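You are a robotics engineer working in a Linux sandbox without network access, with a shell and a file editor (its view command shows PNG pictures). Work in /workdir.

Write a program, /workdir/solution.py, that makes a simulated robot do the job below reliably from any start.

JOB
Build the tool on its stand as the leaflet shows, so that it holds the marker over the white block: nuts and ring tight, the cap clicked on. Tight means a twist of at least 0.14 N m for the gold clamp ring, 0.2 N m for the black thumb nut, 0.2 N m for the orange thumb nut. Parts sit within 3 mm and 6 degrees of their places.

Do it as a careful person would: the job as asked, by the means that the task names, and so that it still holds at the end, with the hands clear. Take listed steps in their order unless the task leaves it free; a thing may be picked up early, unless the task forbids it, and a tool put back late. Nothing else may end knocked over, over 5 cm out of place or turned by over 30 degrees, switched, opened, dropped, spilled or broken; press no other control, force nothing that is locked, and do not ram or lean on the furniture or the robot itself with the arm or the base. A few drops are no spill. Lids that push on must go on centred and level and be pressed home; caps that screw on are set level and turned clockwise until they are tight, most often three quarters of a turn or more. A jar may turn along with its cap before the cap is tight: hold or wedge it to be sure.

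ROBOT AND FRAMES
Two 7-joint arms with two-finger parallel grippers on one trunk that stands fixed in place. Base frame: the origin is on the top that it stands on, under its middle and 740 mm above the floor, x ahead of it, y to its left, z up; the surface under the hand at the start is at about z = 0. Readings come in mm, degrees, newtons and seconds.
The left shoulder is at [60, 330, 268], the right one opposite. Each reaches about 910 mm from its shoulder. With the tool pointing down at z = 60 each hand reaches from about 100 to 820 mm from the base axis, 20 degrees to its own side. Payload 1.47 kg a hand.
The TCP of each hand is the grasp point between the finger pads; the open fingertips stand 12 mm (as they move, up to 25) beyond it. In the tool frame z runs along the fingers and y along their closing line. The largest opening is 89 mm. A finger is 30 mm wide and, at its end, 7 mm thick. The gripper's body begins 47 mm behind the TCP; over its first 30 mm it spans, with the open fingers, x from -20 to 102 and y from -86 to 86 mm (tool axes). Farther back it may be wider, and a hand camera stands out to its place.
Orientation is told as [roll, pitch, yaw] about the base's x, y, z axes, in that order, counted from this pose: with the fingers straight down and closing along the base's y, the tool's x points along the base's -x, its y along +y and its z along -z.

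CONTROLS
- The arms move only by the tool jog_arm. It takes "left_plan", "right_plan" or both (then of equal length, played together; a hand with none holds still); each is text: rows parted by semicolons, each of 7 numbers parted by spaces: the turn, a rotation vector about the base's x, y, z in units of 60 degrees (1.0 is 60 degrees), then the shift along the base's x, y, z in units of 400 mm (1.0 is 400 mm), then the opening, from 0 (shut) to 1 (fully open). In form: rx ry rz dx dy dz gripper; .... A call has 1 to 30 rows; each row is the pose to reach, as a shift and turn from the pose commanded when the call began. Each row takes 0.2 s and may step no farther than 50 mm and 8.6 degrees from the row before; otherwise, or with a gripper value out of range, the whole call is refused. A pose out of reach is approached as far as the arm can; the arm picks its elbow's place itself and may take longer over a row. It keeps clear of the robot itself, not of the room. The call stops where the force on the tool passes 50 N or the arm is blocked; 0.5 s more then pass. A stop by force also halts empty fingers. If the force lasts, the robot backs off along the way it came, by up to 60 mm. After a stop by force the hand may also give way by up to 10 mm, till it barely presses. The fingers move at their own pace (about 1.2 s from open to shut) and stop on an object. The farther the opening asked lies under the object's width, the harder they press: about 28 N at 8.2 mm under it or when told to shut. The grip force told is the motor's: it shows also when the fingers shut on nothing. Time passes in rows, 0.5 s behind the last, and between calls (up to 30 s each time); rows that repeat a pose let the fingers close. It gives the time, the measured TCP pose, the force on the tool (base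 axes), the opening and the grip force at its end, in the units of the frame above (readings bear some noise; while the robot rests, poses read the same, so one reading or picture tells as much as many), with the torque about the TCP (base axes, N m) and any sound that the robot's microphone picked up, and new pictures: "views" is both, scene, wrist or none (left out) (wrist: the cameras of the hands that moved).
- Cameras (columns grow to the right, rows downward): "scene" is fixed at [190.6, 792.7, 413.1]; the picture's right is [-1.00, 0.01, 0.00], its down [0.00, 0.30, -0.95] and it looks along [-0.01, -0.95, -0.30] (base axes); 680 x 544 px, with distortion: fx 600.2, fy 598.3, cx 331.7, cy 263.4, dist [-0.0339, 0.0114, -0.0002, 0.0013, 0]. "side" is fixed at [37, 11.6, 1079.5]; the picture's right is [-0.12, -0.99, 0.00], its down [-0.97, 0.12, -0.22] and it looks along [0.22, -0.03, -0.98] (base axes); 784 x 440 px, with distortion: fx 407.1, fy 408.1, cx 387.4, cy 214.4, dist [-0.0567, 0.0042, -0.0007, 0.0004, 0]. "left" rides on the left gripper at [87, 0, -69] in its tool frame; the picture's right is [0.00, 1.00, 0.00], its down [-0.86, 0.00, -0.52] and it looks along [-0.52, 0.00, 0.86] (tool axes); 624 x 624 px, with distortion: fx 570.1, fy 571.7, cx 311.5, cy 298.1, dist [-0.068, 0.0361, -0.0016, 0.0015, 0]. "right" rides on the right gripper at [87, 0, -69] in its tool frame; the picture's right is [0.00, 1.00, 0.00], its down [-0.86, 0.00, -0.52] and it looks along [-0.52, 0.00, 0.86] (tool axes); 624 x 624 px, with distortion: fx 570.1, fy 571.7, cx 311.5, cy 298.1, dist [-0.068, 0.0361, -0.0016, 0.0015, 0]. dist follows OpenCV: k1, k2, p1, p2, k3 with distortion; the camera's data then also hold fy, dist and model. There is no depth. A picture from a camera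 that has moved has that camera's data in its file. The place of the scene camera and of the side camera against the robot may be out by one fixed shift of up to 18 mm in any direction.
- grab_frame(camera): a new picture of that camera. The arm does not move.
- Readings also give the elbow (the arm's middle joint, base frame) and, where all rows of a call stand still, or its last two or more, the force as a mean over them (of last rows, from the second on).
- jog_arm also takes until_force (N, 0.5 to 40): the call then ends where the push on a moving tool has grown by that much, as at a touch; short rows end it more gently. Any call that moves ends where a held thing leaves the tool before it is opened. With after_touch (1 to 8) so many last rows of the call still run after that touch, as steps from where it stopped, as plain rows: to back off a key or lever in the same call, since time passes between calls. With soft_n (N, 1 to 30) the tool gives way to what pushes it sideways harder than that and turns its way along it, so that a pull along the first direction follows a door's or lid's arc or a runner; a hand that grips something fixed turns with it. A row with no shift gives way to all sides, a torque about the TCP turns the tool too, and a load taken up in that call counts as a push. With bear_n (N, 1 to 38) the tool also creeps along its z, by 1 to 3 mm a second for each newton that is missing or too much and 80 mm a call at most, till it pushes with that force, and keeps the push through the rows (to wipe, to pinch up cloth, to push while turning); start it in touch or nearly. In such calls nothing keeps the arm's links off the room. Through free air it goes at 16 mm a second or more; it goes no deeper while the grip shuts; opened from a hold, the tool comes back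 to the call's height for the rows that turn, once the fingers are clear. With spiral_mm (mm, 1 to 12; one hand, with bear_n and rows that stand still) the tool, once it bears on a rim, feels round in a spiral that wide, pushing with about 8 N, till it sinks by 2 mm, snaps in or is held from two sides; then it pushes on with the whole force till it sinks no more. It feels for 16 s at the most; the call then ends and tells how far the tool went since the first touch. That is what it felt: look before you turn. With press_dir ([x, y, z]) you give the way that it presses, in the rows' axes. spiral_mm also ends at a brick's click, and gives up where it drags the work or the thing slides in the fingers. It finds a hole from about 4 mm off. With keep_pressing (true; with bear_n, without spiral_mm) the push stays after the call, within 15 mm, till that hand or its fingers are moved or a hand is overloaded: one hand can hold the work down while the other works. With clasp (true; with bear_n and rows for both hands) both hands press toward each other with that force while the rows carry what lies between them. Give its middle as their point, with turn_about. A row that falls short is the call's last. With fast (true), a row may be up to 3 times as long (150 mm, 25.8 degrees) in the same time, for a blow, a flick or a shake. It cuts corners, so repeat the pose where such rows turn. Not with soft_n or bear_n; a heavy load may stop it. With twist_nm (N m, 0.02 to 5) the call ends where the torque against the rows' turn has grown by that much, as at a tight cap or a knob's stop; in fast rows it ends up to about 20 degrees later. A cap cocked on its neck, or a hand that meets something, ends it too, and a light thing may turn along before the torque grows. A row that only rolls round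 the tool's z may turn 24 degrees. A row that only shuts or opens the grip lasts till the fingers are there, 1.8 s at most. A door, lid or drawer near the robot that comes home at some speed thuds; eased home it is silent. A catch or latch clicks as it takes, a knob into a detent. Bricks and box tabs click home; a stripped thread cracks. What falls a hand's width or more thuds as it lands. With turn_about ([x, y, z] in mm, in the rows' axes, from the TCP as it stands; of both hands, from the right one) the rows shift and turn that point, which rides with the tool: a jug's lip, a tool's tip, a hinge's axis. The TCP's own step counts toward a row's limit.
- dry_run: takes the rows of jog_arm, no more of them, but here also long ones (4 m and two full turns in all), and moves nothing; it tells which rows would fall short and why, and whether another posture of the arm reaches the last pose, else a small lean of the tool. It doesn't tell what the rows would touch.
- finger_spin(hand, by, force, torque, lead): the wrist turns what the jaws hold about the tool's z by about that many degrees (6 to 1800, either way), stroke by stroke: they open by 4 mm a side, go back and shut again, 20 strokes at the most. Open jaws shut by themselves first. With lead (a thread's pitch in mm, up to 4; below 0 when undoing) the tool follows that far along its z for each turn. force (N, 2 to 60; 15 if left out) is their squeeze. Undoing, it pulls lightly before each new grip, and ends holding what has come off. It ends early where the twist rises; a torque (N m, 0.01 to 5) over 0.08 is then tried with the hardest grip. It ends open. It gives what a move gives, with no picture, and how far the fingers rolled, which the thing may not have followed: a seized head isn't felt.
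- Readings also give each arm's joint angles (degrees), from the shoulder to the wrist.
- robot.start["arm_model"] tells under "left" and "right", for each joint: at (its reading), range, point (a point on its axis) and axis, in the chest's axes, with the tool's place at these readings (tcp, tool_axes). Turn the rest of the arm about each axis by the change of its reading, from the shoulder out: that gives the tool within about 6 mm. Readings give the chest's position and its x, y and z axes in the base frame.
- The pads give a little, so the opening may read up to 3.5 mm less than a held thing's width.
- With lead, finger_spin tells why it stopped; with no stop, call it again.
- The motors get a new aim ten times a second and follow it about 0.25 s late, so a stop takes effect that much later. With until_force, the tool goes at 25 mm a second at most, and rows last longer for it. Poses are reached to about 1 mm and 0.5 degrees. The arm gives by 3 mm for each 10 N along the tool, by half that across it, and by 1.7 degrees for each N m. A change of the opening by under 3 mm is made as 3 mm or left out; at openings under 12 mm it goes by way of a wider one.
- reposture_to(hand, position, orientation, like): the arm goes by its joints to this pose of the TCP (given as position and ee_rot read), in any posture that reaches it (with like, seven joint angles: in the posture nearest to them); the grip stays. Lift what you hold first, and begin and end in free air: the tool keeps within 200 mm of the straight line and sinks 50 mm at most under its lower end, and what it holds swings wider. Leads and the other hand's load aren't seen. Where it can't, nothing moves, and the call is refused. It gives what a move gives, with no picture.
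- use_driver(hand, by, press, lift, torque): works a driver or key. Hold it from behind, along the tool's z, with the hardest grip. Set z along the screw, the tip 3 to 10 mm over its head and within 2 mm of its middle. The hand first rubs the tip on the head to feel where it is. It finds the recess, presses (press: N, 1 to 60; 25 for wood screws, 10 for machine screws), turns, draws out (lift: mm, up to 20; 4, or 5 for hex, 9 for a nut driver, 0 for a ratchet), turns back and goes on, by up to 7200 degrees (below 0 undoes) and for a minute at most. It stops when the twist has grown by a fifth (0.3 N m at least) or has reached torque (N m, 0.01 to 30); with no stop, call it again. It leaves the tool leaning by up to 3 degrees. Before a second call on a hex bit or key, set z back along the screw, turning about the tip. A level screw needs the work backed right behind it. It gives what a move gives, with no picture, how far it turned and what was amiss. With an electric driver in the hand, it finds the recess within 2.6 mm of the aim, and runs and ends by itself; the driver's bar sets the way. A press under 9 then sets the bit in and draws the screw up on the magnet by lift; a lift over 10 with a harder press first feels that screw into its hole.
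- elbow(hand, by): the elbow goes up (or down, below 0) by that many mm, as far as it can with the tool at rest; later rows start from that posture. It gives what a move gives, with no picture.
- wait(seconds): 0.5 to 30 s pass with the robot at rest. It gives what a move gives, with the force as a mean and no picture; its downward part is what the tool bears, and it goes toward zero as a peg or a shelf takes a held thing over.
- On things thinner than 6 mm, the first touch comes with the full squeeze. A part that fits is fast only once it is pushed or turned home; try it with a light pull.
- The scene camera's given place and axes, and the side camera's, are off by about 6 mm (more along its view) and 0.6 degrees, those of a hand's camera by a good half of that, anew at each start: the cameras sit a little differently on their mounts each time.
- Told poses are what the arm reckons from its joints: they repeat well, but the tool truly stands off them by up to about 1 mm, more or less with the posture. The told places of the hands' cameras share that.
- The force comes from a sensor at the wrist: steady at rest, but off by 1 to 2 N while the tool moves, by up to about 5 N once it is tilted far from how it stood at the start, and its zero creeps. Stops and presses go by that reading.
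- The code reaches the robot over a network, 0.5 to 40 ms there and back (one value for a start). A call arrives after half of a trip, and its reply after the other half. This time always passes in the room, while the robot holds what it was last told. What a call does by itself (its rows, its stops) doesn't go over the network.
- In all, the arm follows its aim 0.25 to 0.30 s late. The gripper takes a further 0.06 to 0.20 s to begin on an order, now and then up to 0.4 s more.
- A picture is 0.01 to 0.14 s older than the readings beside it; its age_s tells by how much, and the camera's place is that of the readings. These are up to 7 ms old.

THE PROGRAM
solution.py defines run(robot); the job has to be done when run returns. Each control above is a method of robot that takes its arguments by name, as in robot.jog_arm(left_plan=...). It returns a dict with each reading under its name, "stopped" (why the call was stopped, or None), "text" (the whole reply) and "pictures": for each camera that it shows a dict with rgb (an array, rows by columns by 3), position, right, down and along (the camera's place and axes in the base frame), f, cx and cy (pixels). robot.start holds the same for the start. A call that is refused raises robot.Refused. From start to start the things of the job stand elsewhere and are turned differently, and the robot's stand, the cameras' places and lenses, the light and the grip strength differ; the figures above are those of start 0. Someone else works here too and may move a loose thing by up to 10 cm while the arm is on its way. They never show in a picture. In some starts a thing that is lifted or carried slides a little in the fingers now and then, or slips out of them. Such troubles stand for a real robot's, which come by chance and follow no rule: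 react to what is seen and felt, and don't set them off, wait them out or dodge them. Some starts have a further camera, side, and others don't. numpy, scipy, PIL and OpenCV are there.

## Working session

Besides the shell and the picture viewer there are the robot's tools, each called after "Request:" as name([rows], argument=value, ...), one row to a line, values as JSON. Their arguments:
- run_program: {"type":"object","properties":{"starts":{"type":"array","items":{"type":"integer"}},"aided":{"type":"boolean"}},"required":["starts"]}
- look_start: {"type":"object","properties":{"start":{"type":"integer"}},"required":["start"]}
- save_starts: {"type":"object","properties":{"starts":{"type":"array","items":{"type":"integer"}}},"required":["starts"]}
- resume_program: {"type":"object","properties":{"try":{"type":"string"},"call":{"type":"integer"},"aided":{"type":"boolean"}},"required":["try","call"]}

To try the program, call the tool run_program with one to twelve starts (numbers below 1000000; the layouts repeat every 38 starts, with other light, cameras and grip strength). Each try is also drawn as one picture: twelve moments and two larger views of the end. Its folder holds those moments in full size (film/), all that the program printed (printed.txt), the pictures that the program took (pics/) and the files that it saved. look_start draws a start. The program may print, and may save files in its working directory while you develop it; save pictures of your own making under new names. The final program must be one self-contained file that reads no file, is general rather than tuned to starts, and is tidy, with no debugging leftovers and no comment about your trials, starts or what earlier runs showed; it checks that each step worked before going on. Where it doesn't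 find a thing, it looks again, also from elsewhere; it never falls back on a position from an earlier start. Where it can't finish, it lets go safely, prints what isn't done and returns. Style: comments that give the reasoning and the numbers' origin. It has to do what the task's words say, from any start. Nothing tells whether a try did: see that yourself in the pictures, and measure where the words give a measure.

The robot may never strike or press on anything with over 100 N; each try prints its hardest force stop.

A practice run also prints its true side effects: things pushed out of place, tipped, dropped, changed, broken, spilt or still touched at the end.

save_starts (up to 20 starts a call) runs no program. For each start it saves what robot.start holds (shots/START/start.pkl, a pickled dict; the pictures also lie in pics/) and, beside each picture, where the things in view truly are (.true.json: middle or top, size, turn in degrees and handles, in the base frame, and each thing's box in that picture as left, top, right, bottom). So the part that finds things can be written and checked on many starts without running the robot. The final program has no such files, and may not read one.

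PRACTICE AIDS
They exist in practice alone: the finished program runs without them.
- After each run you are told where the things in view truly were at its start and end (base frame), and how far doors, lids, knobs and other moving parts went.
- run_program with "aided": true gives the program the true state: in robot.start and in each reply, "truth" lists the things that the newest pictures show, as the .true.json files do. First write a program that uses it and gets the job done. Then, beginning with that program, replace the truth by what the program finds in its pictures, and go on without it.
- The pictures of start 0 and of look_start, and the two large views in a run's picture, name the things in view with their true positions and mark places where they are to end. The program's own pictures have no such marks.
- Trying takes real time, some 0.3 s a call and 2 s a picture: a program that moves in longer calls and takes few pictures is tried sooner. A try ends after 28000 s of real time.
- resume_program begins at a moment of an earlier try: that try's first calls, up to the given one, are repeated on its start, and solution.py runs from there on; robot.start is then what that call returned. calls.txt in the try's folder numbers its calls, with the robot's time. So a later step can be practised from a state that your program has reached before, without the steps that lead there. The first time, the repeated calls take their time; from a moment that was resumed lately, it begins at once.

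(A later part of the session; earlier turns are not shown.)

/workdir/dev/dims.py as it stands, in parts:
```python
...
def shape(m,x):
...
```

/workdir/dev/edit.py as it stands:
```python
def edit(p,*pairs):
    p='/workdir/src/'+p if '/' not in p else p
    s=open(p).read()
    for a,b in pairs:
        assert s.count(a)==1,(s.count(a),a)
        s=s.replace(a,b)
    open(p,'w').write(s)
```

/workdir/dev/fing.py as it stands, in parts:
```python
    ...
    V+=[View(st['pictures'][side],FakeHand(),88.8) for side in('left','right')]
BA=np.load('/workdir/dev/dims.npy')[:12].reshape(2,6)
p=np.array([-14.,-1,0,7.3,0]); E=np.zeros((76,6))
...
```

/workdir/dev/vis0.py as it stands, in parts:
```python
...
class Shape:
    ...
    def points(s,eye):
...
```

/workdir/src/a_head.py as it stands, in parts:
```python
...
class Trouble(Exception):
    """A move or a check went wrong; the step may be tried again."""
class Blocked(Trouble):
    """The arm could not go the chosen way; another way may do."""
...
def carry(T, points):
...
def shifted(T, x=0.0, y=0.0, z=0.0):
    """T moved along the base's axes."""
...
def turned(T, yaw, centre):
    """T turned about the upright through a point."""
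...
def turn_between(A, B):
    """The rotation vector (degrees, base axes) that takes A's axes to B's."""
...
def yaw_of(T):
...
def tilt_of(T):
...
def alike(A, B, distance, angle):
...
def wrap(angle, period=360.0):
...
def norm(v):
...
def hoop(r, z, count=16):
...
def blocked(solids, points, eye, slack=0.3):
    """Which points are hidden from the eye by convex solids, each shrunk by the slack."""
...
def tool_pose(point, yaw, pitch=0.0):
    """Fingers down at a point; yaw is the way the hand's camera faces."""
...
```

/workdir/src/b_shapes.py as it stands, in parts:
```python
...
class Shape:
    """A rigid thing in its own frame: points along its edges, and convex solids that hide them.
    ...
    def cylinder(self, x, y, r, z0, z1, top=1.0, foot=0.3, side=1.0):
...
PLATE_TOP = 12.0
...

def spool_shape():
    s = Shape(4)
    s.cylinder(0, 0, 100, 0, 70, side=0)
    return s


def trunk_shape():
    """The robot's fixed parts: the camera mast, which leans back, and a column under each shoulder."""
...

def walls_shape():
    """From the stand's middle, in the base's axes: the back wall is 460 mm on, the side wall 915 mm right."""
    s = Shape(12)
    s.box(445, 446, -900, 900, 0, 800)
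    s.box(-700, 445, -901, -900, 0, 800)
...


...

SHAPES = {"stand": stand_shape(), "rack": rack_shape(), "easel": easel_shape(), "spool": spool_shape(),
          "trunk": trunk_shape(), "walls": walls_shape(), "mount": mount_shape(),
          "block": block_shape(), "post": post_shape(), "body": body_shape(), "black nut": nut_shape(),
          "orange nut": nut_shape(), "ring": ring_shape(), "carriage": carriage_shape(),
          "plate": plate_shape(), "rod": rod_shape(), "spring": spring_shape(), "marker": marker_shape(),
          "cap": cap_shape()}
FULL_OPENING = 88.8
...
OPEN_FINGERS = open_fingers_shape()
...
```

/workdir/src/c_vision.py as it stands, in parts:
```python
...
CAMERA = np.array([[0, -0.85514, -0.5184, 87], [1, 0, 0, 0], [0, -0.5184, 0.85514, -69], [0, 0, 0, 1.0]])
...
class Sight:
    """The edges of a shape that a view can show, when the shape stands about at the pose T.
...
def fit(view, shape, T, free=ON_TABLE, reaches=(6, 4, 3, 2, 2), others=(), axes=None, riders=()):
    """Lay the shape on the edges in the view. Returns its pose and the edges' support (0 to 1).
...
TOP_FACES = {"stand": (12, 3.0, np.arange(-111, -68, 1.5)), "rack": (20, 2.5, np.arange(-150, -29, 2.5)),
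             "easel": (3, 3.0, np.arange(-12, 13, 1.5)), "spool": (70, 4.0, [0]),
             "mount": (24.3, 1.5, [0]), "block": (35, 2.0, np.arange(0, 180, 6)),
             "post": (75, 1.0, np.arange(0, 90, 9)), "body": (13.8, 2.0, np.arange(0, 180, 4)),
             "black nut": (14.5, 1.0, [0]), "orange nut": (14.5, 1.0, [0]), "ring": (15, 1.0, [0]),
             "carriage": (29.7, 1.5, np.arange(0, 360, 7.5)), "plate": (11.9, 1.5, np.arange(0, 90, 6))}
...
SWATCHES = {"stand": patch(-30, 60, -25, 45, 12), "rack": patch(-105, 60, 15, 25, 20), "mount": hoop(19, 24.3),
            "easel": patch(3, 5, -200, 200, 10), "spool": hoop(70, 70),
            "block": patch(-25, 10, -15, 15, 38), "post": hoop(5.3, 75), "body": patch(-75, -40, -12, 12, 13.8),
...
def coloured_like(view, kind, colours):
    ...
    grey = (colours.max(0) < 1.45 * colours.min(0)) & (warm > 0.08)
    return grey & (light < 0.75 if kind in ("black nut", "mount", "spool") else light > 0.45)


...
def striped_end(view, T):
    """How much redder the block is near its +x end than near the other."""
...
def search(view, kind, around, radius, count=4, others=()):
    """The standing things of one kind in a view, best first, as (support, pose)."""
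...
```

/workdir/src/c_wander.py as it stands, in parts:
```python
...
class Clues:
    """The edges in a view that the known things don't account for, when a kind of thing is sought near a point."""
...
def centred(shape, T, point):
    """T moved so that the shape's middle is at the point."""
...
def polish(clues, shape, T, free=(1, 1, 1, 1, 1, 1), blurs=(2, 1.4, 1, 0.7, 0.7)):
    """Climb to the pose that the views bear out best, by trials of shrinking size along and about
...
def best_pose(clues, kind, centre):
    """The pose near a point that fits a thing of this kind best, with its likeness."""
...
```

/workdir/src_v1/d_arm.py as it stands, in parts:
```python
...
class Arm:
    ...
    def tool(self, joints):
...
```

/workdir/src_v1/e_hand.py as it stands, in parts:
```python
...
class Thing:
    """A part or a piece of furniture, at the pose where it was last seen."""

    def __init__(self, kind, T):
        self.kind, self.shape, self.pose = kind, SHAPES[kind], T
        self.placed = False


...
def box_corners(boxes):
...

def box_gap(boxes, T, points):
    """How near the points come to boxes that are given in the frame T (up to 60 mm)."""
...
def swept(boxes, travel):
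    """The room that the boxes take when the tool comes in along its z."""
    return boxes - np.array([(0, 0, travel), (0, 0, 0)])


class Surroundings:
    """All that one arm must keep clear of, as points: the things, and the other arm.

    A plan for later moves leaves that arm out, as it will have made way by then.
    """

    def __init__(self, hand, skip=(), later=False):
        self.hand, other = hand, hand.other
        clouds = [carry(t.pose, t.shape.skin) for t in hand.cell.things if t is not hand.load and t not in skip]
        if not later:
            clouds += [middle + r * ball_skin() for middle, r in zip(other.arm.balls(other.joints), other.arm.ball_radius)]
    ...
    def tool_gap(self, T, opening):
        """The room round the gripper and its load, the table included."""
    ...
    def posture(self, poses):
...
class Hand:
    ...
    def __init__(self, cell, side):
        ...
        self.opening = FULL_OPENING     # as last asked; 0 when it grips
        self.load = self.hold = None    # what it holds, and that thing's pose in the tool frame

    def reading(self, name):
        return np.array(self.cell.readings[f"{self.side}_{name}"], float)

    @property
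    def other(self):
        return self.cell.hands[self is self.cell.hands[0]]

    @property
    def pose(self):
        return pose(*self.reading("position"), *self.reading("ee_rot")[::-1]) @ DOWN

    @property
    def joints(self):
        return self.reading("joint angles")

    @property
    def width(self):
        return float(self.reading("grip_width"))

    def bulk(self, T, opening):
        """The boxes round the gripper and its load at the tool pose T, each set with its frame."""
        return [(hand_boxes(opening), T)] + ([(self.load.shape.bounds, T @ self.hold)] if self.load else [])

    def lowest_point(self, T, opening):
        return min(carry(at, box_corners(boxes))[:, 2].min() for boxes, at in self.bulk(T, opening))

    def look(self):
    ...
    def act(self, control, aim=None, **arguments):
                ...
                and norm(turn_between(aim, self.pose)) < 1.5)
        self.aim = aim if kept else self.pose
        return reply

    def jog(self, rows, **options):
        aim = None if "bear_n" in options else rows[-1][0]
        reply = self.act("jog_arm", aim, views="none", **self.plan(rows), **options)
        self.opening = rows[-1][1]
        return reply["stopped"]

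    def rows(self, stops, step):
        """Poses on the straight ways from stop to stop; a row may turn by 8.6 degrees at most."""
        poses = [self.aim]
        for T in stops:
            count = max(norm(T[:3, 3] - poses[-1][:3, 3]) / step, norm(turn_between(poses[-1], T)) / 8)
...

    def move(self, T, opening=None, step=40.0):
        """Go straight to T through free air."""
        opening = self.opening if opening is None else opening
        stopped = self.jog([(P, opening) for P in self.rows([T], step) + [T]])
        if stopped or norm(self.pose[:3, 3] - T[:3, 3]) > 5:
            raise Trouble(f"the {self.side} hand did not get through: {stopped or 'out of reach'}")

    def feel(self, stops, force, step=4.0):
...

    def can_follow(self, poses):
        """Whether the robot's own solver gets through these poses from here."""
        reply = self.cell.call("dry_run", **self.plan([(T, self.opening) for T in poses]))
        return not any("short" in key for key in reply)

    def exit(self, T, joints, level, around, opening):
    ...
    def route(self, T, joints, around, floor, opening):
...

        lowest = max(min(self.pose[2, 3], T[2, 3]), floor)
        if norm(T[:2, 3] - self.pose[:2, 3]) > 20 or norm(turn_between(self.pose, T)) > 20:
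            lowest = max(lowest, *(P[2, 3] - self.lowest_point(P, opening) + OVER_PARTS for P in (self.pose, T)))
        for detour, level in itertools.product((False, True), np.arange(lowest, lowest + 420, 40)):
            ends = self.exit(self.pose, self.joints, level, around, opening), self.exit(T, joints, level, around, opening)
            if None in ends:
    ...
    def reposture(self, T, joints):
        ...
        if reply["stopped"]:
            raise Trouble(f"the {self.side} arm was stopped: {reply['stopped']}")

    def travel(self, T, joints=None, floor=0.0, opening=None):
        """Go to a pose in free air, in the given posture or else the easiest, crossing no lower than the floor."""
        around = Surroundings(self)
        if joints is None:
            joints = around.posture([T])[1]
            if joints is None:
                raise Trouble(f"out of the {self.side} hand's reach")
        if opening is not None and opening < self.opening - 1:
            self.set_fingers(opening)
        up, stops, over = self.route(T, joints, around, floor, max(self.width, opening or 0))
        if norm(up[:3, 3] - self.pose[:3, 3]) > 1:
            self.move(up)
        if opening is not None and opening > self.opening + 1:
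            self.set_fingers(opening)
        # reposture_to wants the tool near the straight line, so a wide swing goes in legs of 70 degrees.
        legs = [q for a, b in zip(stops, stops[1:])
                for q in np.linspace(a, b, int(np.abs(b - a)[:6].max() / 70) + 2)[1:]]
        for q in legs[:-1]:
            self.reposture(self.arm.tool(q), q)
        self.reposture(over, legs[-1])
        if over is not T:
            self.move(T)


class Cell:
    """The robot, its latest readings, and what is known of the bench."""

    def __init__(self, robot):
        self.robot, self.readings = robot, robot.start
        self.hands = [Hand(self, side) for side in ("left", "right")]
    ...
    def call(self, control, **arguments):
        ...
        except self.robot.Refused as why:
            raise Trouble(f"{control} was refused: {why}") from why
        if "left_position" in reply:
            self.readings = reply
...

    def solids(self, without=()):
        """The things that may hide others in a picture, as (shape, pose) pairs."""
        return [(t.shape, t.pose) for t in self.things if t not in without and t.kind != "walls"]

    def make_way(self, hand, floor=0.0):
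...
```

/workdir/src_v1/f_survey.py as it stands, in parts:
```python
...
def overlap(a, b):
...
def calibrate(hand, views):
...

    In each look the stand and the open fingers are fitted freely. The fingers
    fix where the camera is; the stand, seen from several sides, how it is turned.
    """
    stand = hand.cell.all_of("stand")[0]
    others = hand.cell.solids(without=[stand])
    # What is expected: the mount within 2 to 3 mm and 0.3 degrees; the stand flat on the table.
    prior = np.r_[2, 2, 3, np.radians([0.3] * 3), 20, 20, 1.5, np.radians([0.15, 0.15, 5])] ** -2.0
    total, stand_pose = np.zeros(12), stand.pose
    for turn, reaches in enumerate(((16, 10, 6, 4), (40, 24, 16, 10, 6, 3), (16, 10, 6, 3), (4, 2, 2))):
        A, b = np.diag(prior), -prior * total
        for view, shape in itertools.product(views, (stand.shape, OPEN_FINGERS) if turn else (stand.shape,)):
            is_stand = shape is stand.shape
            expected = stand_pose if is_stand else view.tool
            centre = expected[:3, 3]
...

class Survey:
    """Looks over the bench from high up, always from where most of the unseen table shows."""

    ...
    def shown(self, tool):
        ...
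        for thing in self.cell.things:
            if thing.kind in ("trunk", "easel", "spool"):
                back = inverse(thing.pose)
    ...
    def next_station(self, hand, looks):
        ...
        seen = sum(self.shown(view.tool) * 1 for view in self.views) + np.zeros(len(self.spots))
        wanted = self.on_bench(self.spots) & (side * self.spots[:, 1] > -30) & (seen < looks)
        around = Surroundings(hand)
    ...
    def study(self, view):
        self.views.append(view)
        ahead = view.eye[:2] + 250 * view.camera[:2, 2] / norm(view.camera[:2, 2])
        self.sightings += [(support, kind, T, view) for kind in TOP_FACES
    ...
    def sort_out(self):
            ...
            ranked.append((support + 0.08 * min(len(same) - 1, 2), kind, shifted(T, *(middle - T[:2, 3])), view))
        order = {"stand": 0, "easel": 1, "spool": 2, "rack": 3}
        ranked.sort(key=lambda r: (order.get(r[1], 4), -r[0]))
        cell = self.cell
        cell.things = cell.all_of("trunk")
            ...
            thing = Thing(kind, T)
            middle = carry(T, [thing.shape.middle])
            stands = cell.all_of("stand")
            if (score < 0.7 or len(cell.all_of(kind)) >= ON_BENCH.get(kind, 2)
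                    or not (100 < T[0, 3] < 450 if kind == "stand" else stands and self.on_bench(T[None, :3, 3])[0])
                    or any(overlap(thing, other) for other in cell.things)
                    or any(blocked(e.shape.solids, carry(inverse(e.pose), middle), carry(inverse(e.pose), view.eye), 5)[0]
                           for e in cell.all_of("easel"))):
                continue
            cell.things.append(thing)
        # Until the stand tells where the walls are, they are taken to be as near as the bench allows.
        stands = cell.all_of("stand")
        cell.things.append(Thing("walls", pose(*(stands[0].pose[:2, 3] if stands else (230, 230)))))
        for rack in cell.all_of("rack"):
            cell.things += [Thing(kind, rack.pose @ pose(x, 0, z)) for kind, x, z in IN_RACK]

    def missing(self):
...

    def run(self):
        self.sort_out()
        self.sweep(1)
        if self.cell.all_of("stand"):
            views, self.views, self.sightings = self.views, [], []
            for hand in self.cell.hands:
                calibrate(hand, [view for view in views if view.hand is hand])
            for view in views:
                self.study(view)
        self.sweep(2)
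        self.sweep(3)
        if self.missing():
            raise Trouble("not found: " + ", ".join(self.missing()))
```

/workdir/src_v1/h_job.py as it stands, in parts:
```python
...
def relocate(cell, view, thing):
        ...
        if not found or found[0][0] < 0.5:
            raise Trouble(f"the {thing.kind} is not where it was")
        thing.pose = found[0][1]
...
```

```bash
cd /workdir && cat > /tmp/p2.py <<'EOF'
import sys; sys.path.insert(0,'/workdir/dev')
from edit import edit
edit('e_hand.py',
('''    """A part or a piece of furniture, at the pose where it was last seen."""

    def __init__(self, kind, T):
        self.kind, self.shape, self.pose = kind, SHAPES[kind], T
        self.placed = False
''','''    """A part or a piece of furniture, at the pose where it was last seen. It moves along with its base."""

    def __init__(self, kind, T, base=None):
        self.kind, self.shape, self.pose, self.base = kind, SHAPES[kind], T, base
        self.placed = self.lost = False

    @property
    def middle(self):
        return carry(self.pose, self.shape.middle)
'''),
('''def box_gap(boxes, T, points):''','''def lowest(boxes, T):
    return carry(T, box_corners(boxes))[:, 2].min()


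def box_gap(boxes, T, points):'''),
('''    return boxes - np.array([(0, 0, travel), (0, 0, 0)])
''','''    return boxes - np.array([(0, 0, travel), (0, 0, 0)])


def backed(T, distance):
    return T @ pose(z=-distance)


# The robot refuses a move that brings a hand within about 200 mm of the other arm's shoulder.
SHOULDER_ROOM = np.concatenate([hoop(165, z, 48) for z in range(230, 701, 20)])
'''),
('''        clouds = [carry(t.pose, t.shape.skin) for t in hand.cell.things if t is not hand.load and t not in skip]
''','''        clouds = [carry(t.pose, t.shape.skin) for t in hand.cell.known(without=[hand.load, *skip])]
        clouds.append(SHOULDER_ROOM + other.arm.shoulder * (1, 1, 0))
'''),
('''        self.load = self.hold = None    # what it holds, and that thing's pose in the tool frame
''','''        self.load = self.hold = None    # what it holds, and that thing's pose in the tool frame
        self.seen = self.held = None    # that pose as the camera shows it, and the opening read on gripping
        self.failures = []              # tool poses at which something went wrong
'''),
('''        return min(carry(at, box_corners(boxes))[:, 2].min() for boxes, at in self.bulk(T, opening))
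''','''        return min(lowest(*solid) for solid in self.bulk(T, opening))

    def distrust(self, T):
        """The extra cost of a pose like those that failed before."""
        return 1.5 * sum(alike(T, failure, 25, 25) for failure in self.failures)
'''),
('''        self.aim = aim if kept else self.pose
        return reply

    def jog(self, rows, **options):
        aim = None if "bear_n" in options else rows[-1][0]
        reply = self.act("jog_arm", aim, views="none", **self.plan(rows), **options)
        self.opening = rows[-1][1]
        return reply["stopped"]
''','''        self.aim = aim if kept else self.pose
        if self.load and ("left the tool" in str(reply["stopped"]) or self.width < self.held - 3.5):
            thing, self.load = self.load, None
            thing.pose, thing.lost = self.pose @ self.hold, True
            raise Trouble(f"the {thing.kind} slipped out of the fingers")
        return reply

    def jog(self, rows, **options):
        """Play (pose, opening) rows. Returns why they were stopped, or None."""
        aim = None if "bear_n" in options else rows[-1][0]
        self.opening = rows[-1][1]
        return self.act("jog_arm", aim, views="none", **self.plan(rows), **options)["stopped"]
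'''),
('''    def move(self, T, opening=None, step=40.0):
        """Go straight to T through free air."""
        opening = self.opening if opening is None else opening
        stopped = self.jog([(P, opening) for P in self.rows([T], step) + [T]])
        if stopped or norm(self.pose[:3, 3] - T[:3, 3]) > 5:
            raise Trouble(f"the {self.side} hand did not get through: {stopped or 'out of reach'}")
''','''    def move(self, T, step=40.0, within=5.0):
        """Go straight to T through free air, and get within so many mm of it."""
        stopped = self.jog([(P, self.opening) for P in self.rows([T], step) + [T]])
        if stopped or norm(self.pose[:3, 3] - T[:3, 3]) > within:
            raise Blocked(f"the {self.side} hand did not get through: {stopped or 'out of reach'}")

    def withdraw(self, T):
        """Leave a tight place for T; it does no harm if the arm falls short."""
        self.move(T, step=25, within=np.inf)
'''),
('''    def can_follow(self, poses):
        """Whether the robot's own solver gets through these poses from here."""
        reply = self.cell.call("dry_run", **self.plan([(T, self.opening) for T in poses]))
        return not any("short" in key for key in reply)
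''','''    def bear(self, force, rows=3, **options):
        """Creep down until the tool pushes with the force."""
        self.jog([(self.aim, self.opening)] * rows, bear_n=force, press_dir=[0, 0, -1], **options)

    def roll(self, angle, pace, **options):
        """Turn about the tool's axis, clockwise from above, by so many degrees a row."""
        count = int(np.ceil(abs(angle) / pace))
        return self.jog([(self.aim @ pose(yaw=angle * k / count), self.opening) for k in range(1, count + 1)], **options)
'''),
('''        lowest = max(min(self.pose[2, 3], T[2, 3]), floor)
        if norm(T[:2, 3] - self.pose[:2, 3]) > 20 or norm(turn_between(self.pose, T)) > 20:
            lowest = max(lowest, *(P[2, 3] - self.lowest_point(P, opening) + OVER_PARTS for P in (self.pose, T)))
        for detour, level in itertools.product((False, True), np.arange(lowest, lowest + 420, 40)):
''','''        floor = max(min(self.pose[2, 3], T[2, 3]), floor)
        if norm(T[:2, 3] - self.pose[:2, 3]) > 20 or norm(turn_between(self.pose, T)) > 20:
            floor = max(floor, *(P[2, 3] - self.lowest_point(P, opening) + OVER_PARTS for P in (self.pose, T)))
        for detour, level in itertools.product((False, True), np.arange(floor, floor + 420, 40)):
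'''),
('''            raise Trouble(f"the {self.side} arm was stopped: {reply['stopped']}")
''','''            raise Blocked(f"the {self.side} arm was stopped: {reply['stopped']}")
'''),
('''        around = Surroundings(self)
        if joints is None:
            joints = around.posture([T])[1]
            if joints is None:
                raise Trouble(f"out of the {self.side} hand's reach")
        if opening is not None and opening < self.opening - 1:
            self.set_fingers(opening)
        up, stops, over = self.route(T, joints, around, floor, max(self.width, opening or 0))
        if norm(up[:3, 3] - self.pose[:3, 3]) > 1:
            self.move(up)
        if opening is not None and opening > self.opening + 1:
            self.set_fingers(opening)
        # reposture_to wants the tool near the straight line, so a wide swing goes in legs of 70 degrees.
        legs = [q for a, b in zip(stops, stops[1:])
                for q in np.linspace(a, b, int(np.abs(b - a)[:6].max() / 70) + 2)[1:]]
        for q in legs[:-1]:
            self.reposture(self.arm.tool(q), q)
        self.reposture(over, legs[-1])
        if over is not T:
            self.move(T)
''','''        around = Surroundings(self)
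        joints = around.posture([T])[1] if joints is None else joints
        if joints is None:
            raise Trouble(f"out of the {self.side} hand's reach")
        if opening is not None and opening < self.opening - 1:
            self.set_fingers(opening)
        # reposture_to wants the tool near the straight line, so a wide swing goes in legs of so many degrees.
        for leg in (70, 35, 20):
            up, stops, over = self.route(T, joints, around, floor, max(self.width, opening or 0))
            legs = [q for a, b in zip(stops, stops[1:])
                    for q in np.linspace(a, b, int(np.abs(b - a)[:6].max() / leg) + 2)[1:]]
            try:
                if norm(up[:3, 3] - self.pose[:3, 3]) > 1:
                    self.move(up)
                if opening is not None and opening > self.opening + 1:
                    self.set_fingers(opening)
                for q in legs[:-1]:
                    self.reposture(self.arm.tool(q), q)
                self.reposture(over, legs[-1])
                if over is not T:
                    self.move(T)
                return
            except Blocked as why:
                print(f"{why}; trying a higher way")
                floor = up[2, 3] + 40
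        raise Trouble(f"the {self.side} hand can't get there")
'''),
('''            raise Trouble(f"{control} was refused: {why}") from why
''','''            raise Blocked(f"{control} was refused: {why}") from why
'''),
('''    def solids(self, without=()):
        """The things that may hide others in a picture, as (shape, pose) pairs."""
        return [(t.shape, t.pose) for t in self.things if t not in without and t.kind != "walls"]
''','''    @property
    def stand(self):
        return next(iter(self.all_of("stand")), None)

    def known(self, without=()):
        return [thing for thing in self.things if not thing.lost and thing not in without]

    def solids(self, without=()):
        """The things that may hide others in a picture, as (shape, pose) pairs."""
        return [(t.shape, t.pose) for t in self.known(without) if t.kind != "walls"]

    def move(self, thing, T):
        """Note a thing's new pose, and that of all that rides on it."""
        for rider in self.things:
            if rider.base is thing:
                self.move(rider, T @ inverse(thing.pose) @ rider.pose)
        thing.pose = T

    def on_bench(self, points):
        """The bench reaches 650 mm to each side of the stand; until that is found, the middle is searched."""
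        x, y = self.stand.pose[:2, 3] if self.stand else (100, 0)
        return (np.abs(points[:, 1] - y) < (630 if self.stand else 400)) & (points[:, 0] < x + 380) & (points[:, 0] > -60)
'''))
EOF
python /tmp/p2.py; grep -h "^spool\|^stand\|^easel" runs/017_start*/log.txt runs/023_start*/log.txt | cut -c1-60 | paste -sd' ' | sed 's/stand/\nstand/g' | cut -c1-200; cat dev/t8.py dev/t6.py
```

```text
stand [290.47 135.73  -0.  ] -90.0 easel [535.42 231.03  -0.  ] -0.78 spool [ 603.76 -344.45   -0.  ] 112.78 
stand [ 288.8  -263.82   -0.  ] -89.97 easel [ 503.79 -284.86    0.  ] 5.06 spool [ 602.18 -732.12   -0.  ] -58.53 
stand [289.21 235.37   0.  ] -89.63 easel [522.   182.13   0.  ] -2.5 spool [606.48 701.84   0.  ] -73.72 
stand [291.27  35.89   0.  ] -90.09 easel [525.14 136.04  -0.  ] -2.17 spool [604.09 497.91   0.  ] -50.51 spool [ 604.59 -437.34   -0.  ] -39.55 
stand [240.31 186.08  -0.  ] -90.02 easel [444.46 257.88  -0.  ] -6.83 spool [552.37 648.59  -0.  ] 9.74 
stand [288.56 -64.62  -0.  ] -89.95 easel [526.7   53.75   0.  ] -2.12 spool [ 601.26 -537.04   -0.  ] 4.26 
stand [290.5  135.63   0.  ] -90.01 easel [512.27 138.3   -0.  ] 0.76 spool [ 600.83 -336.43   -0.  ] -11.23 
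stand [ 289.14 -165.85   -0.  ] -89.99 easel [505.71 -57.89  -0.  ] -1.24 spool [604.36 303.76  -0.  ] -40.17 spool [ 600.68 -637.58    0.  ] 51.06 
stand [295.42  34.07   0.  ] -89.87 easel [506.9  139.29   0.  ] -2.39 
stand [ 239.66 -113.28    0.  ] -90.09 easel [464.36 -37.99  -0.  ] -2.88 spool [ 552.96 -584.93   -0.  ] 41.26 spool [550.03 351.24  -0.  ] 1.48
"""offline planning check: the nominal pipeline on survey data"""
from fake import *
import lib,time
np.set_printoptions(precision=2,suppress=True,linewidth=200)
for run in sys.argv[1:]:
    i=int(run.split('start')[1]); cell=Cell(Fake(i)); f=f'/tmp/things_{run}.pkl'
    if not os.path.exists(f):
        S=Survey(cell)
        for n,(h,p) in enumerate(pickle.load(open(f'runs/{run}/survey.pkl','rb'))): S.study(View(p,cell.hands[h=='right'],88.8))
        pickle.dump([(t.kind,t.pose) for t in cell.things],open(f,'wb'))
    cell.things=[Thing(*a) for a in pickle.load(open(f,'rb'))]
    for h in cell.hands: cell.make_way(h)
    for step in leaflet(cell.all_of('stand')[0]):
        t=time.time(); opts=[(direct_pick(cell.hands,th,step),th) for th in cell.all_of(step.kind) if not th.placed]
        good=[o for o in opts if o[0]]
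        if good:
            p,th=min(good,key=lambda o:o[0].cost); c,seat,q=best_seat(Surroundings(p.hand,[th]),step,p.hold,p.width)
            print(step.kind,p.hand.side,round(p.cost,2),round(c,2),p.opening,p.joints.round(),q.round(),'seat yaw',round(yaw_of(inverse(cell.all_of('stand')[0].pose)@seat@inverse(p.hold)@DOWN)),round(time.time()-t,1))
        else:
            th=opts[0][1]; print(step.kind,'NONE',th.pose[:2,3],[(p.hand.side,round(p.cost,1)) for h in cell.hands for p in picks(h,th,(0,-15,15,-30,30))[:2]],round(time.time()-t,1)); seat=step.seats()[0]
        th.pose=seat@pose(z=-step.drop); th.placed=True; step.thing=th
from fake import *
import time
np.set_printoptions(precision=2,suppress=True,linewidth=200)
for run in sys.argv[1:]:
    i=int(run.split('start')[1]); cell=Cell(Fake(i)); S=Survey(cell); TR=truth(i); t=time.time()
    for n,(h,p) in enumerate(pickle.load(open(f'runs/{run}/survey.pkl','rb'))):
        S.study(View(p,cell.hands[h=='right'],88.8))
    print(run,S.missing(),time.time()-t)
    for t in cell.things:
        tr=[x for x in TR if x[0]==t.kind]
        if tr: x=min(tr,key=lambda x:norm(x[1][:2]-t.pose[:2,3])); print('  ',t.kind,(t.pose[:2,3]-x[1][:2]).round(1),round(wrap(yaw_of(t.pose)-x[2])),end=';')
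        else: print('  ',t.kind,t.pose[:2,3].round(),round(yaw_of(t.pose),1),end=';')
    print()
    # dry survey
    things=cell.things; S2=Survey(cell)
    for looks in (1,2):
      for hand in cell.hands:
        cell.make_way(hand,400)
        for k in range(8):
            t=time.time(); st=S2.next_station(hand,looks)
            if st is None: break
            class V: tool=st
            S2.views.append(V); print(looks,hand.side[0],st[:2,3],round(yaw_of(st@DOWN)),round(time.time()-t,1),end=' | ')
      print()
```

```bash
cd /workdir && cat > /tmp/p3.py <<'EOF'
import sys; sys.path.insert(0,'/workdir/dev')
from edit import edit
edit('b_shapes.py',
('''def spool_shape():
    s = Shape(4)
    s.cylinder(0, 0, 100, 0, 70, side=0)
    return s


''',''),
('''def walls_shape():
    """From the stand's middle, in the base's axes: the back wall is 460 mm on, the side wall 915 mm right."""
    s = Shape(12)
''','''def corners_shape():
    """The bench's back corners, where spools are kept; from the stand's middle, in the base's axes."""
    s = Shape(4)
    for y in (-470, 467):
        s.cylinder(313, y, 106, 0, 72)
    return s


def walls_shape():
    """From the stand's middle, in the base's axes: the back wall is 460 mm on, the side wall 915 mm right."""
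    s = Shape(12)
'''),
('"spool": spool_shape(),','"corners": corners_shape(),'))
edit('c_vision.py',
(''' "spool": (70, 4.0, [0]),''',''),
(''' "spool": hoop(70, 70),''',''),
('''("black nut", "mount", "spool")''','''("black nut", "mount")'''))
edit('f_survey.py',
('''    In each look the stand and the open fingers are fitted freely. The fingers
    fix where the camera is; the stand, seen from several sides, how it is turned.
    """
    stand = hand.cell.all_of("stand")[0]
    others = hand.cell.solids(without=[stand])
''','''    In each look the stand and the open fingers are fitted freely. The fingers
    fix where the camera is; the stand, seen from several sides, how it is turned.
    Until the stand has been found, the fingers alone must do.
    """
    stand = hand.cell.stand
    others = hand.cell.solids(without=[stand])
'''),
('''    total, stand_pose = np.zeros(12), stand.pose
''','''    total, stand_pose = np.zeros(12), stand.pose if stand else pose()
'''),
('''        for view, shape in itertools.product(views, (stand.shape, OPEN_FINGERS) if turn else (stand.shape,)):
            is_stand = shape is stand.shape
''','''        for view, shape in itertools.product(views, [SHAPES["stand"]] * bool(stand) + [OPEN_FINGERS] * bool(turn)):
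            is_stand = shape is not OPEN_FINGERS
'''),
('''class Survey:
''','''def stations_round(hand, point):
    """Up to three tool poses, well apart, from which the hand's camera looks at a point; and their total cost."""
    around, options = Surroundings(hand, later=True), []
    for yaw, (distance, pitch, cost) in itertools.product(range(0, 360, 30), ((320, 0, 0), (320, 20, 1), (430, 10, 2))):
        T = tool_pose(point, yaw, pitch) @ pose(*(-CAMERA[:3, 3] - distance * CAMERA[:3, 2]))
        if around.tool_gap(T, FULL_OPENING) > 25:
            eye = carry(T, CAMERA[:3, 3])
            hidden = any(blocked(shape.solids, carry(inverse(at), [point]), carry(inverse(at), eye))[0]
                         for shape, at in hand.cell.solids())
            options.append((cost + 3 * hidden + around.posture([T])[0] + hand.distrust(T), yaw, T))
    chosen = []
    for cost, yaw, T in sorted(options, key=lambda option: option[0]):
        if cost < 8 and len(chosen) < 3 and all(abs(wrap(yaw - other)) > 70 for _, other, _ in chosen):
            chosen.append((cost, yaw, T))
    return sum(cost - 8 for cost, _, _ in chosen), [T for _, _, T in chosen]


def look_round(hands, point, count=3):
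    """Pictures of a point from so many sides, by the hand that reaches round it best."""
    # A hand that is parked has a long way to come.
    _, stations, hand = min(((cost + norm(hand.pose[:2, 3] - point[:2]) / 200, stations, hand) for hand in hands
                             for cost, stations in [stations_round(hand, point)]), key=lambda option: option[0])
    views = []
    for T in stations[:count]:
        try:
            hand.cell.make_way(hand)
            hand.travel(T, opening=FULL_OPENING)
            views.append(hand.look())
        except Trouble as why:
            print(why)
            hand.failures.append(T)
    return views


class Survey:
'''),
('''    def on_bench(self, points):
        """The bench reaches 650 mm to each side of the stand; until that is found, the middle is searched."""
        stands = self.cell.all_of("stand")
        x, y = stands[0].pose[:2, 3] if stands else (100, 0)
        return (np.abs(points[:, 1] - y) < (630 if stands else 400)) & (points[:, 0] < x + 380) & (points[:, 0] > -60)

''',''),
('''("trunk", "easel", "spool")''','''("trunk", "easel", "corners")'''),
('''        wanted = self.on_bench(self.spots)''','''        wanted = self.cell.on_bench(self.spots)'''),
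('''        self.views.append(view)
        ahead =''','''        if all(earlier.hand is not view.hand for earlier in self.views) and np.allclose(view.hand.mount, np.eye(4)):
            calibrate(view.hand, [view])
        self.views.append(view)
        ahead ='''),
('''        order = {"stand": 0, "easel": 1, "spool": 2, "rack": 3}
        ranked.sort(key=lambda r: (order.get(r[1], 4), -r[0]))
''','''        order = {"stand": 0, "easel": 1, "rack": 2}
        ranked.sort(key=lambda r: (order.get(r[1], 3), -r[0]))
'''),
('''            middle = carry(T, [thing.shape.middle])
            stands = cell.all_of("stand")
            if (score < 0.7 or len(cell.all_of(kind)) >= ON_BENCH.get(kind, 2)
                    or not (100 < T[0, 3] < 450 if kind == "stand" else stands and self.on_bench(T[None, :3, 3])[0])
                    or any(overlap(thing, other) for other in cell.things)
                    or any(blocked(e.shape.solids, carry(inverse(e.pose), middle), carry(inverse(e.pose), view.eye), 5)[0]
                           for e in cell.all_of("easel"))):
                continue
            cell.things.append(thing)
        # Until the stand tells where the walls are, they are taken to be as near as the bench allows.
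        stands = cell.all_of("stand")
        cell.things.append(Thing("walls", pose(*(stands[0].pose[:2, 3] if stands else (230, 230)))))
        for rack in cell.all_of("rack"):
            cell.things += [Thing(kind, rack.pose @ pose(x, 0, z)) for kind, x, z in IN_RACK]
''','''            if (score < 0.7 or len(cell.all_of(kind)) >= ON_BENCH[kind]
                    or not (100 < T[0, 3] < 450 if kind == "stand" else cell.stand and cell.on_bench(T[None, :3, 3])[0])
                    or any(overlap(thing, other) for other in cell.things)
                    or any(blocked(e.shape.solids, carry(inverse(e.pose), [thing.middle]), carry(inverse(e.pose), view.eye), 5)[0]
                           for e in cell.all_of("easel"))):
                continue
            cell.things.append(thing)
            if kind == "stand":
                cell.things.append(Thing("corners", pose(*T[:2, 3])))
        # Until the stand tells where the walls are, they are taken to be as near as the bench allows.
        cell.things.append(Thing("walls", pose(*(cell.stand.pose[:2, 3] if cell.stand else (230, 230)))))
        for rack in cell.all_of("rack"):
            cell.things += [Thing(kind, rack.pose @ pose(x, 0, z), rack) for kind, x, z in IN_RACK]
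'''),
('''    def run(self):
        self.sort_out()
        self.sweep(1)
        if self.cell.all_of("stand"):
            views, self.views, self.sightings = self.views, [], []
            for hand in self.cell.hands:
                calibrate(hand, [view for view in views if view.hand is hand])
            for view in views:
                self.study(view)
        self.sweep(2)
        self.sweep(3)
        if self.missing():
            raise Trouble("not found: " + ", ".join(self.missing()))
''','''    def calibrate(self):
        """Calibrate both cameras on three looks at the stand or more, and study all the pictures anew."""
        stand, views = self.cell.stand, self.views
        for hand in self.cell.hands:
            good = sum(Sight(view, stand.shape, stand.pose).share > 0.6 for view in views if view.hand is hand)
            if good < 3:
                views += look_round([hand], stand.middle, 3 - good)
            hand.mount = np.eye(4)
            calibrate(hand, [view for view in views if view.hand is hand])
        self.views, self.sightings = [], []
        for view in views:
            self.study(view)

    def run(self):
        cell = self.cell
        self.sort_out()
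        for looks in (1, 2, 3):
            if not cell.stand:
                self.sweep(looks)
        if cell.stand:
            self.calibrate()
        for looks in (1, 2, 3):
            self.sweep(looks)
        for kind in self.missing():
            if kind in ("stand", "rack", "easel"):
                raise Trouble(f"the {kind} was not found")
            for _ in range(ON_BENCH[kind] - len(cell.all_of(kind))):
                cell.things.append(Thing(kind, cell.stand.pose))
                cell.things[-1].lost = True
'''))
EOF
python /tmp/p3.py; cat > src/f_tfind.py <<'EOF'


# ---------------------------------------------------------------- things that have moved

FLAT = (1, 1, 0, 0, 0, 1)       # the freedoms of a thing that lies on a level top
STANDING = (1, 1, 0, 0, 0, 0)   # and of a round one that stands there
ROUND = DISCS + ("rod", "spring", "marker", "cap")


def clues_to(cell, views, thing, near):
    known = [other for other in cell.known(without=[thing]) if other.kind != "walls"]
    return [Clues(view, known, thing.kind, near) for view in views]


def least_likeness(kind):
    """Chance matches reach 0.2, and 0.3 for the two plain lines of a rod; a spring's outline is ragged."""
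    return {"rod": 0.36, "spring": 0.22}.get(kind, 0.35)


def leads(cell, clues, near):
    """The places at which the views show something unexplained, likeliest first, each with its number of views."""
    across = np.arange(-260, 261, 5)
    heights = (5, 16, 28, 45) if len(clues) > 1 else (8,)
    grid = np.stack(np.meshgrid(near[0] + across, near[1] + across, heights), -1).reshape(-1, 3)
    grid = grid[cell.on_bench(grid)]
    strangeness, shown = np.array([clue.strangeness(grid) for clue in clues]).swapaxes(0, 1)
    views = shown.sum(0)
    # What only one view shows is taken to lie on the table.
    merit = (np.sqrt(strangeness).sum(0) / (views + 0.3)) ** 2 * ((views > 1) | (grid[:, 2] < 10))
    found = []
    while merit.max(initial=0) > 0.08 and len(found) < 6:
        best = merit.argmax()
        found.append((merit[best], grid[best], views[best]))
        merit[norm(grid[:, :2] - grid[best, :2]) < 35] = 0
    return found


def settle(cell, clues, thing, score, T):
    """Note a pose that was found. Most fallen parts are back in the rack, or lie flat or stand upright on
    the table, the stand or the rack; that fixes their pose better than pictures do."""
    kind, shape, rack = thing.kind, thing.shape, cell.all_of("rack")[0]
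    middle = carry(T, shape.middle)
    if kind in EITHER_END and T[2, 2] < 0:
        T = centred(shape, T @ pose(pitch=180), middle)
    tilt, way = tilt_of(T), np.degrees(np.arctan2(T[1, 2], T[0, 2]))
    if kind in ROUND:
        T = centred(shape, pose(yaw=way, pitch=tilt), middle)
    slots = [rack.pose @ pose(x, 0, z) for other, x, z in IN_RACK if other == kind and tilt < 25]
    slots = [slot for slot in slots if norm(slot[:2, 3] - T[:2, 3]) < 8 and T[2, 3] < slot[2, 3] + 40]
    square = 90 * round(tilt / 90)
    if slots:
        rest = slots[0]
    else:
        rest = centred(shape, pose(yaw=way if square else yaw_of(T), pitch=square), middle)
        low = carry(rest, shape.skin)[:, 2].min()
        rest = shifted(rest, z=min((0, PLATE_TOP, 20), key=lambda level: abs(level - low)) - low)
    rest_score, rest = polish(clues, shape, rest, FLAT, (1.4, 1, 0.7))
    T = rest if abs(tilt - square) < 15 and rest_score > 0.85 * score else T
    if kind == "block" and sum(striped_end(clue.view, T) for clue in clues) < 0:
        T = T @ pose(yaw=180)
    thing.pose, thing.base, thing.lost = T, rack if slots else None, False


def find(cell, thing):
    """Find a part that has fallen or was moved: look round where it was last, follow up whatever
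    looks strange, and go over the whole bench from there outward."""
    last = np.r_[thing.middle[:2], 10]
    spots = np.array([(x, y, 10) for x in range(60, 700, 190) for y in range(-900, 901, 200)], float)
    spots = spots[cell.on_bench(spots)]
    queue = [(1.0, last, 3)] + [(0.12 - norm(spot - last) / 5000, spot, 1) for spot in spots if norm(spot - last) > 110]
    checked, visits = [], 0
    while queue and visits < 12:
        _, point, count = queue.pop(int(np.argmax([merit for merit, _, _ in queue])))
        if any(norm(point[:2] - other[:2]) < 35 for other in checked):
            continue
        visits += count > 1
        views = look_round(cell.hands, point, count)
        if not views:
            continue
        clues = clues_to(cell, views, thing, point)
        matches = []
        for merit, lead, shown in leads(cell, clues, point):
            # Three views with the part well inside them give its pose; any other lead needs its own looks.
            if shown > 1 and norm(lead[:2] - point[:2]) < 75:
                matches.append(best_pose(clues, thing.kind, lead))
                if matches[-1][0] > 0.55:
                    break
            else:
                queue.append((merit, lead, 3))
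        score, T = max(matches, key=lambda match: match[0], default=(0.0, None))
        if score > least_likeness(thing.kind):
            settle(cell, clues, thing, score, T)
            return
        checked += [point] * (count > 1)
    raise Trouble(f"the {thing.kind} can't be found")


def relocate(cell, view, thing):
    """Measure a loose thing again from close by; if it isn't there, it counts as lost."""
    others, before = cell.solids(without=[thing]), thing.pose
    upright = tilt_of(before) < 1
    if thing.base:      # the rack shows better than the thin, shiny things in it
        rack = thing.base
        T, support = fit(view, rack.shape, rack.pose, reaches=(16, 10, 6, 3, 2, 2), others=cell.solids(without=[rack]))
        if support > 0.6:
            cell.move(rack, T)
        if thing.kind in ("marker", "cap") and upright:
            T, support = fit(view, thing.shape, thing.pose, (1, 1, 0.05, 1, 1, 0.01), (16, 10, 6, 3, 2, 2), others)
            thing.pose = T if support > 0.5 else thing.pose
    elif thing.kind in TOP_FACES and upright:
        T, support = fit(view, thing.shape, before, reaches=(12, 8, 5, 3, 2, 2), others=others)
        if support < 0.6 and before[2, 3] < 1:
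            support, T = max([(support, T), *search(view, thing.kind, before[:2, 3], 30, others=others)], key=lambda f: f[0])
        # A round or square part may have been measured in another of its like turns.
        period = 1e-6 if thing.kind in ROUND else {"post": 90, "mount": 180}.get(thing.kind, 360)
        thing.lost = support < 0.5
        thing.pose = before if thing.lost else T @ pose(yaw=period * round(wrap(yaw_of(before) - yaw_of(T)) / period))
    else:
        score, T = polish(clues_to(cell, [view], thing, thing.middle), thing.shape, before,
                          STANDING if upright and thing.kind in ROUND else FLAT)
        thing.lost = score < 0.6 * least_likeness(thing.kind)
        thing.pose = before if thing.lost else T
    if thing.lost:
        raise Trouble(f"the {thing.kind} is not where it was")
EOF
```

```text
(no output)
```

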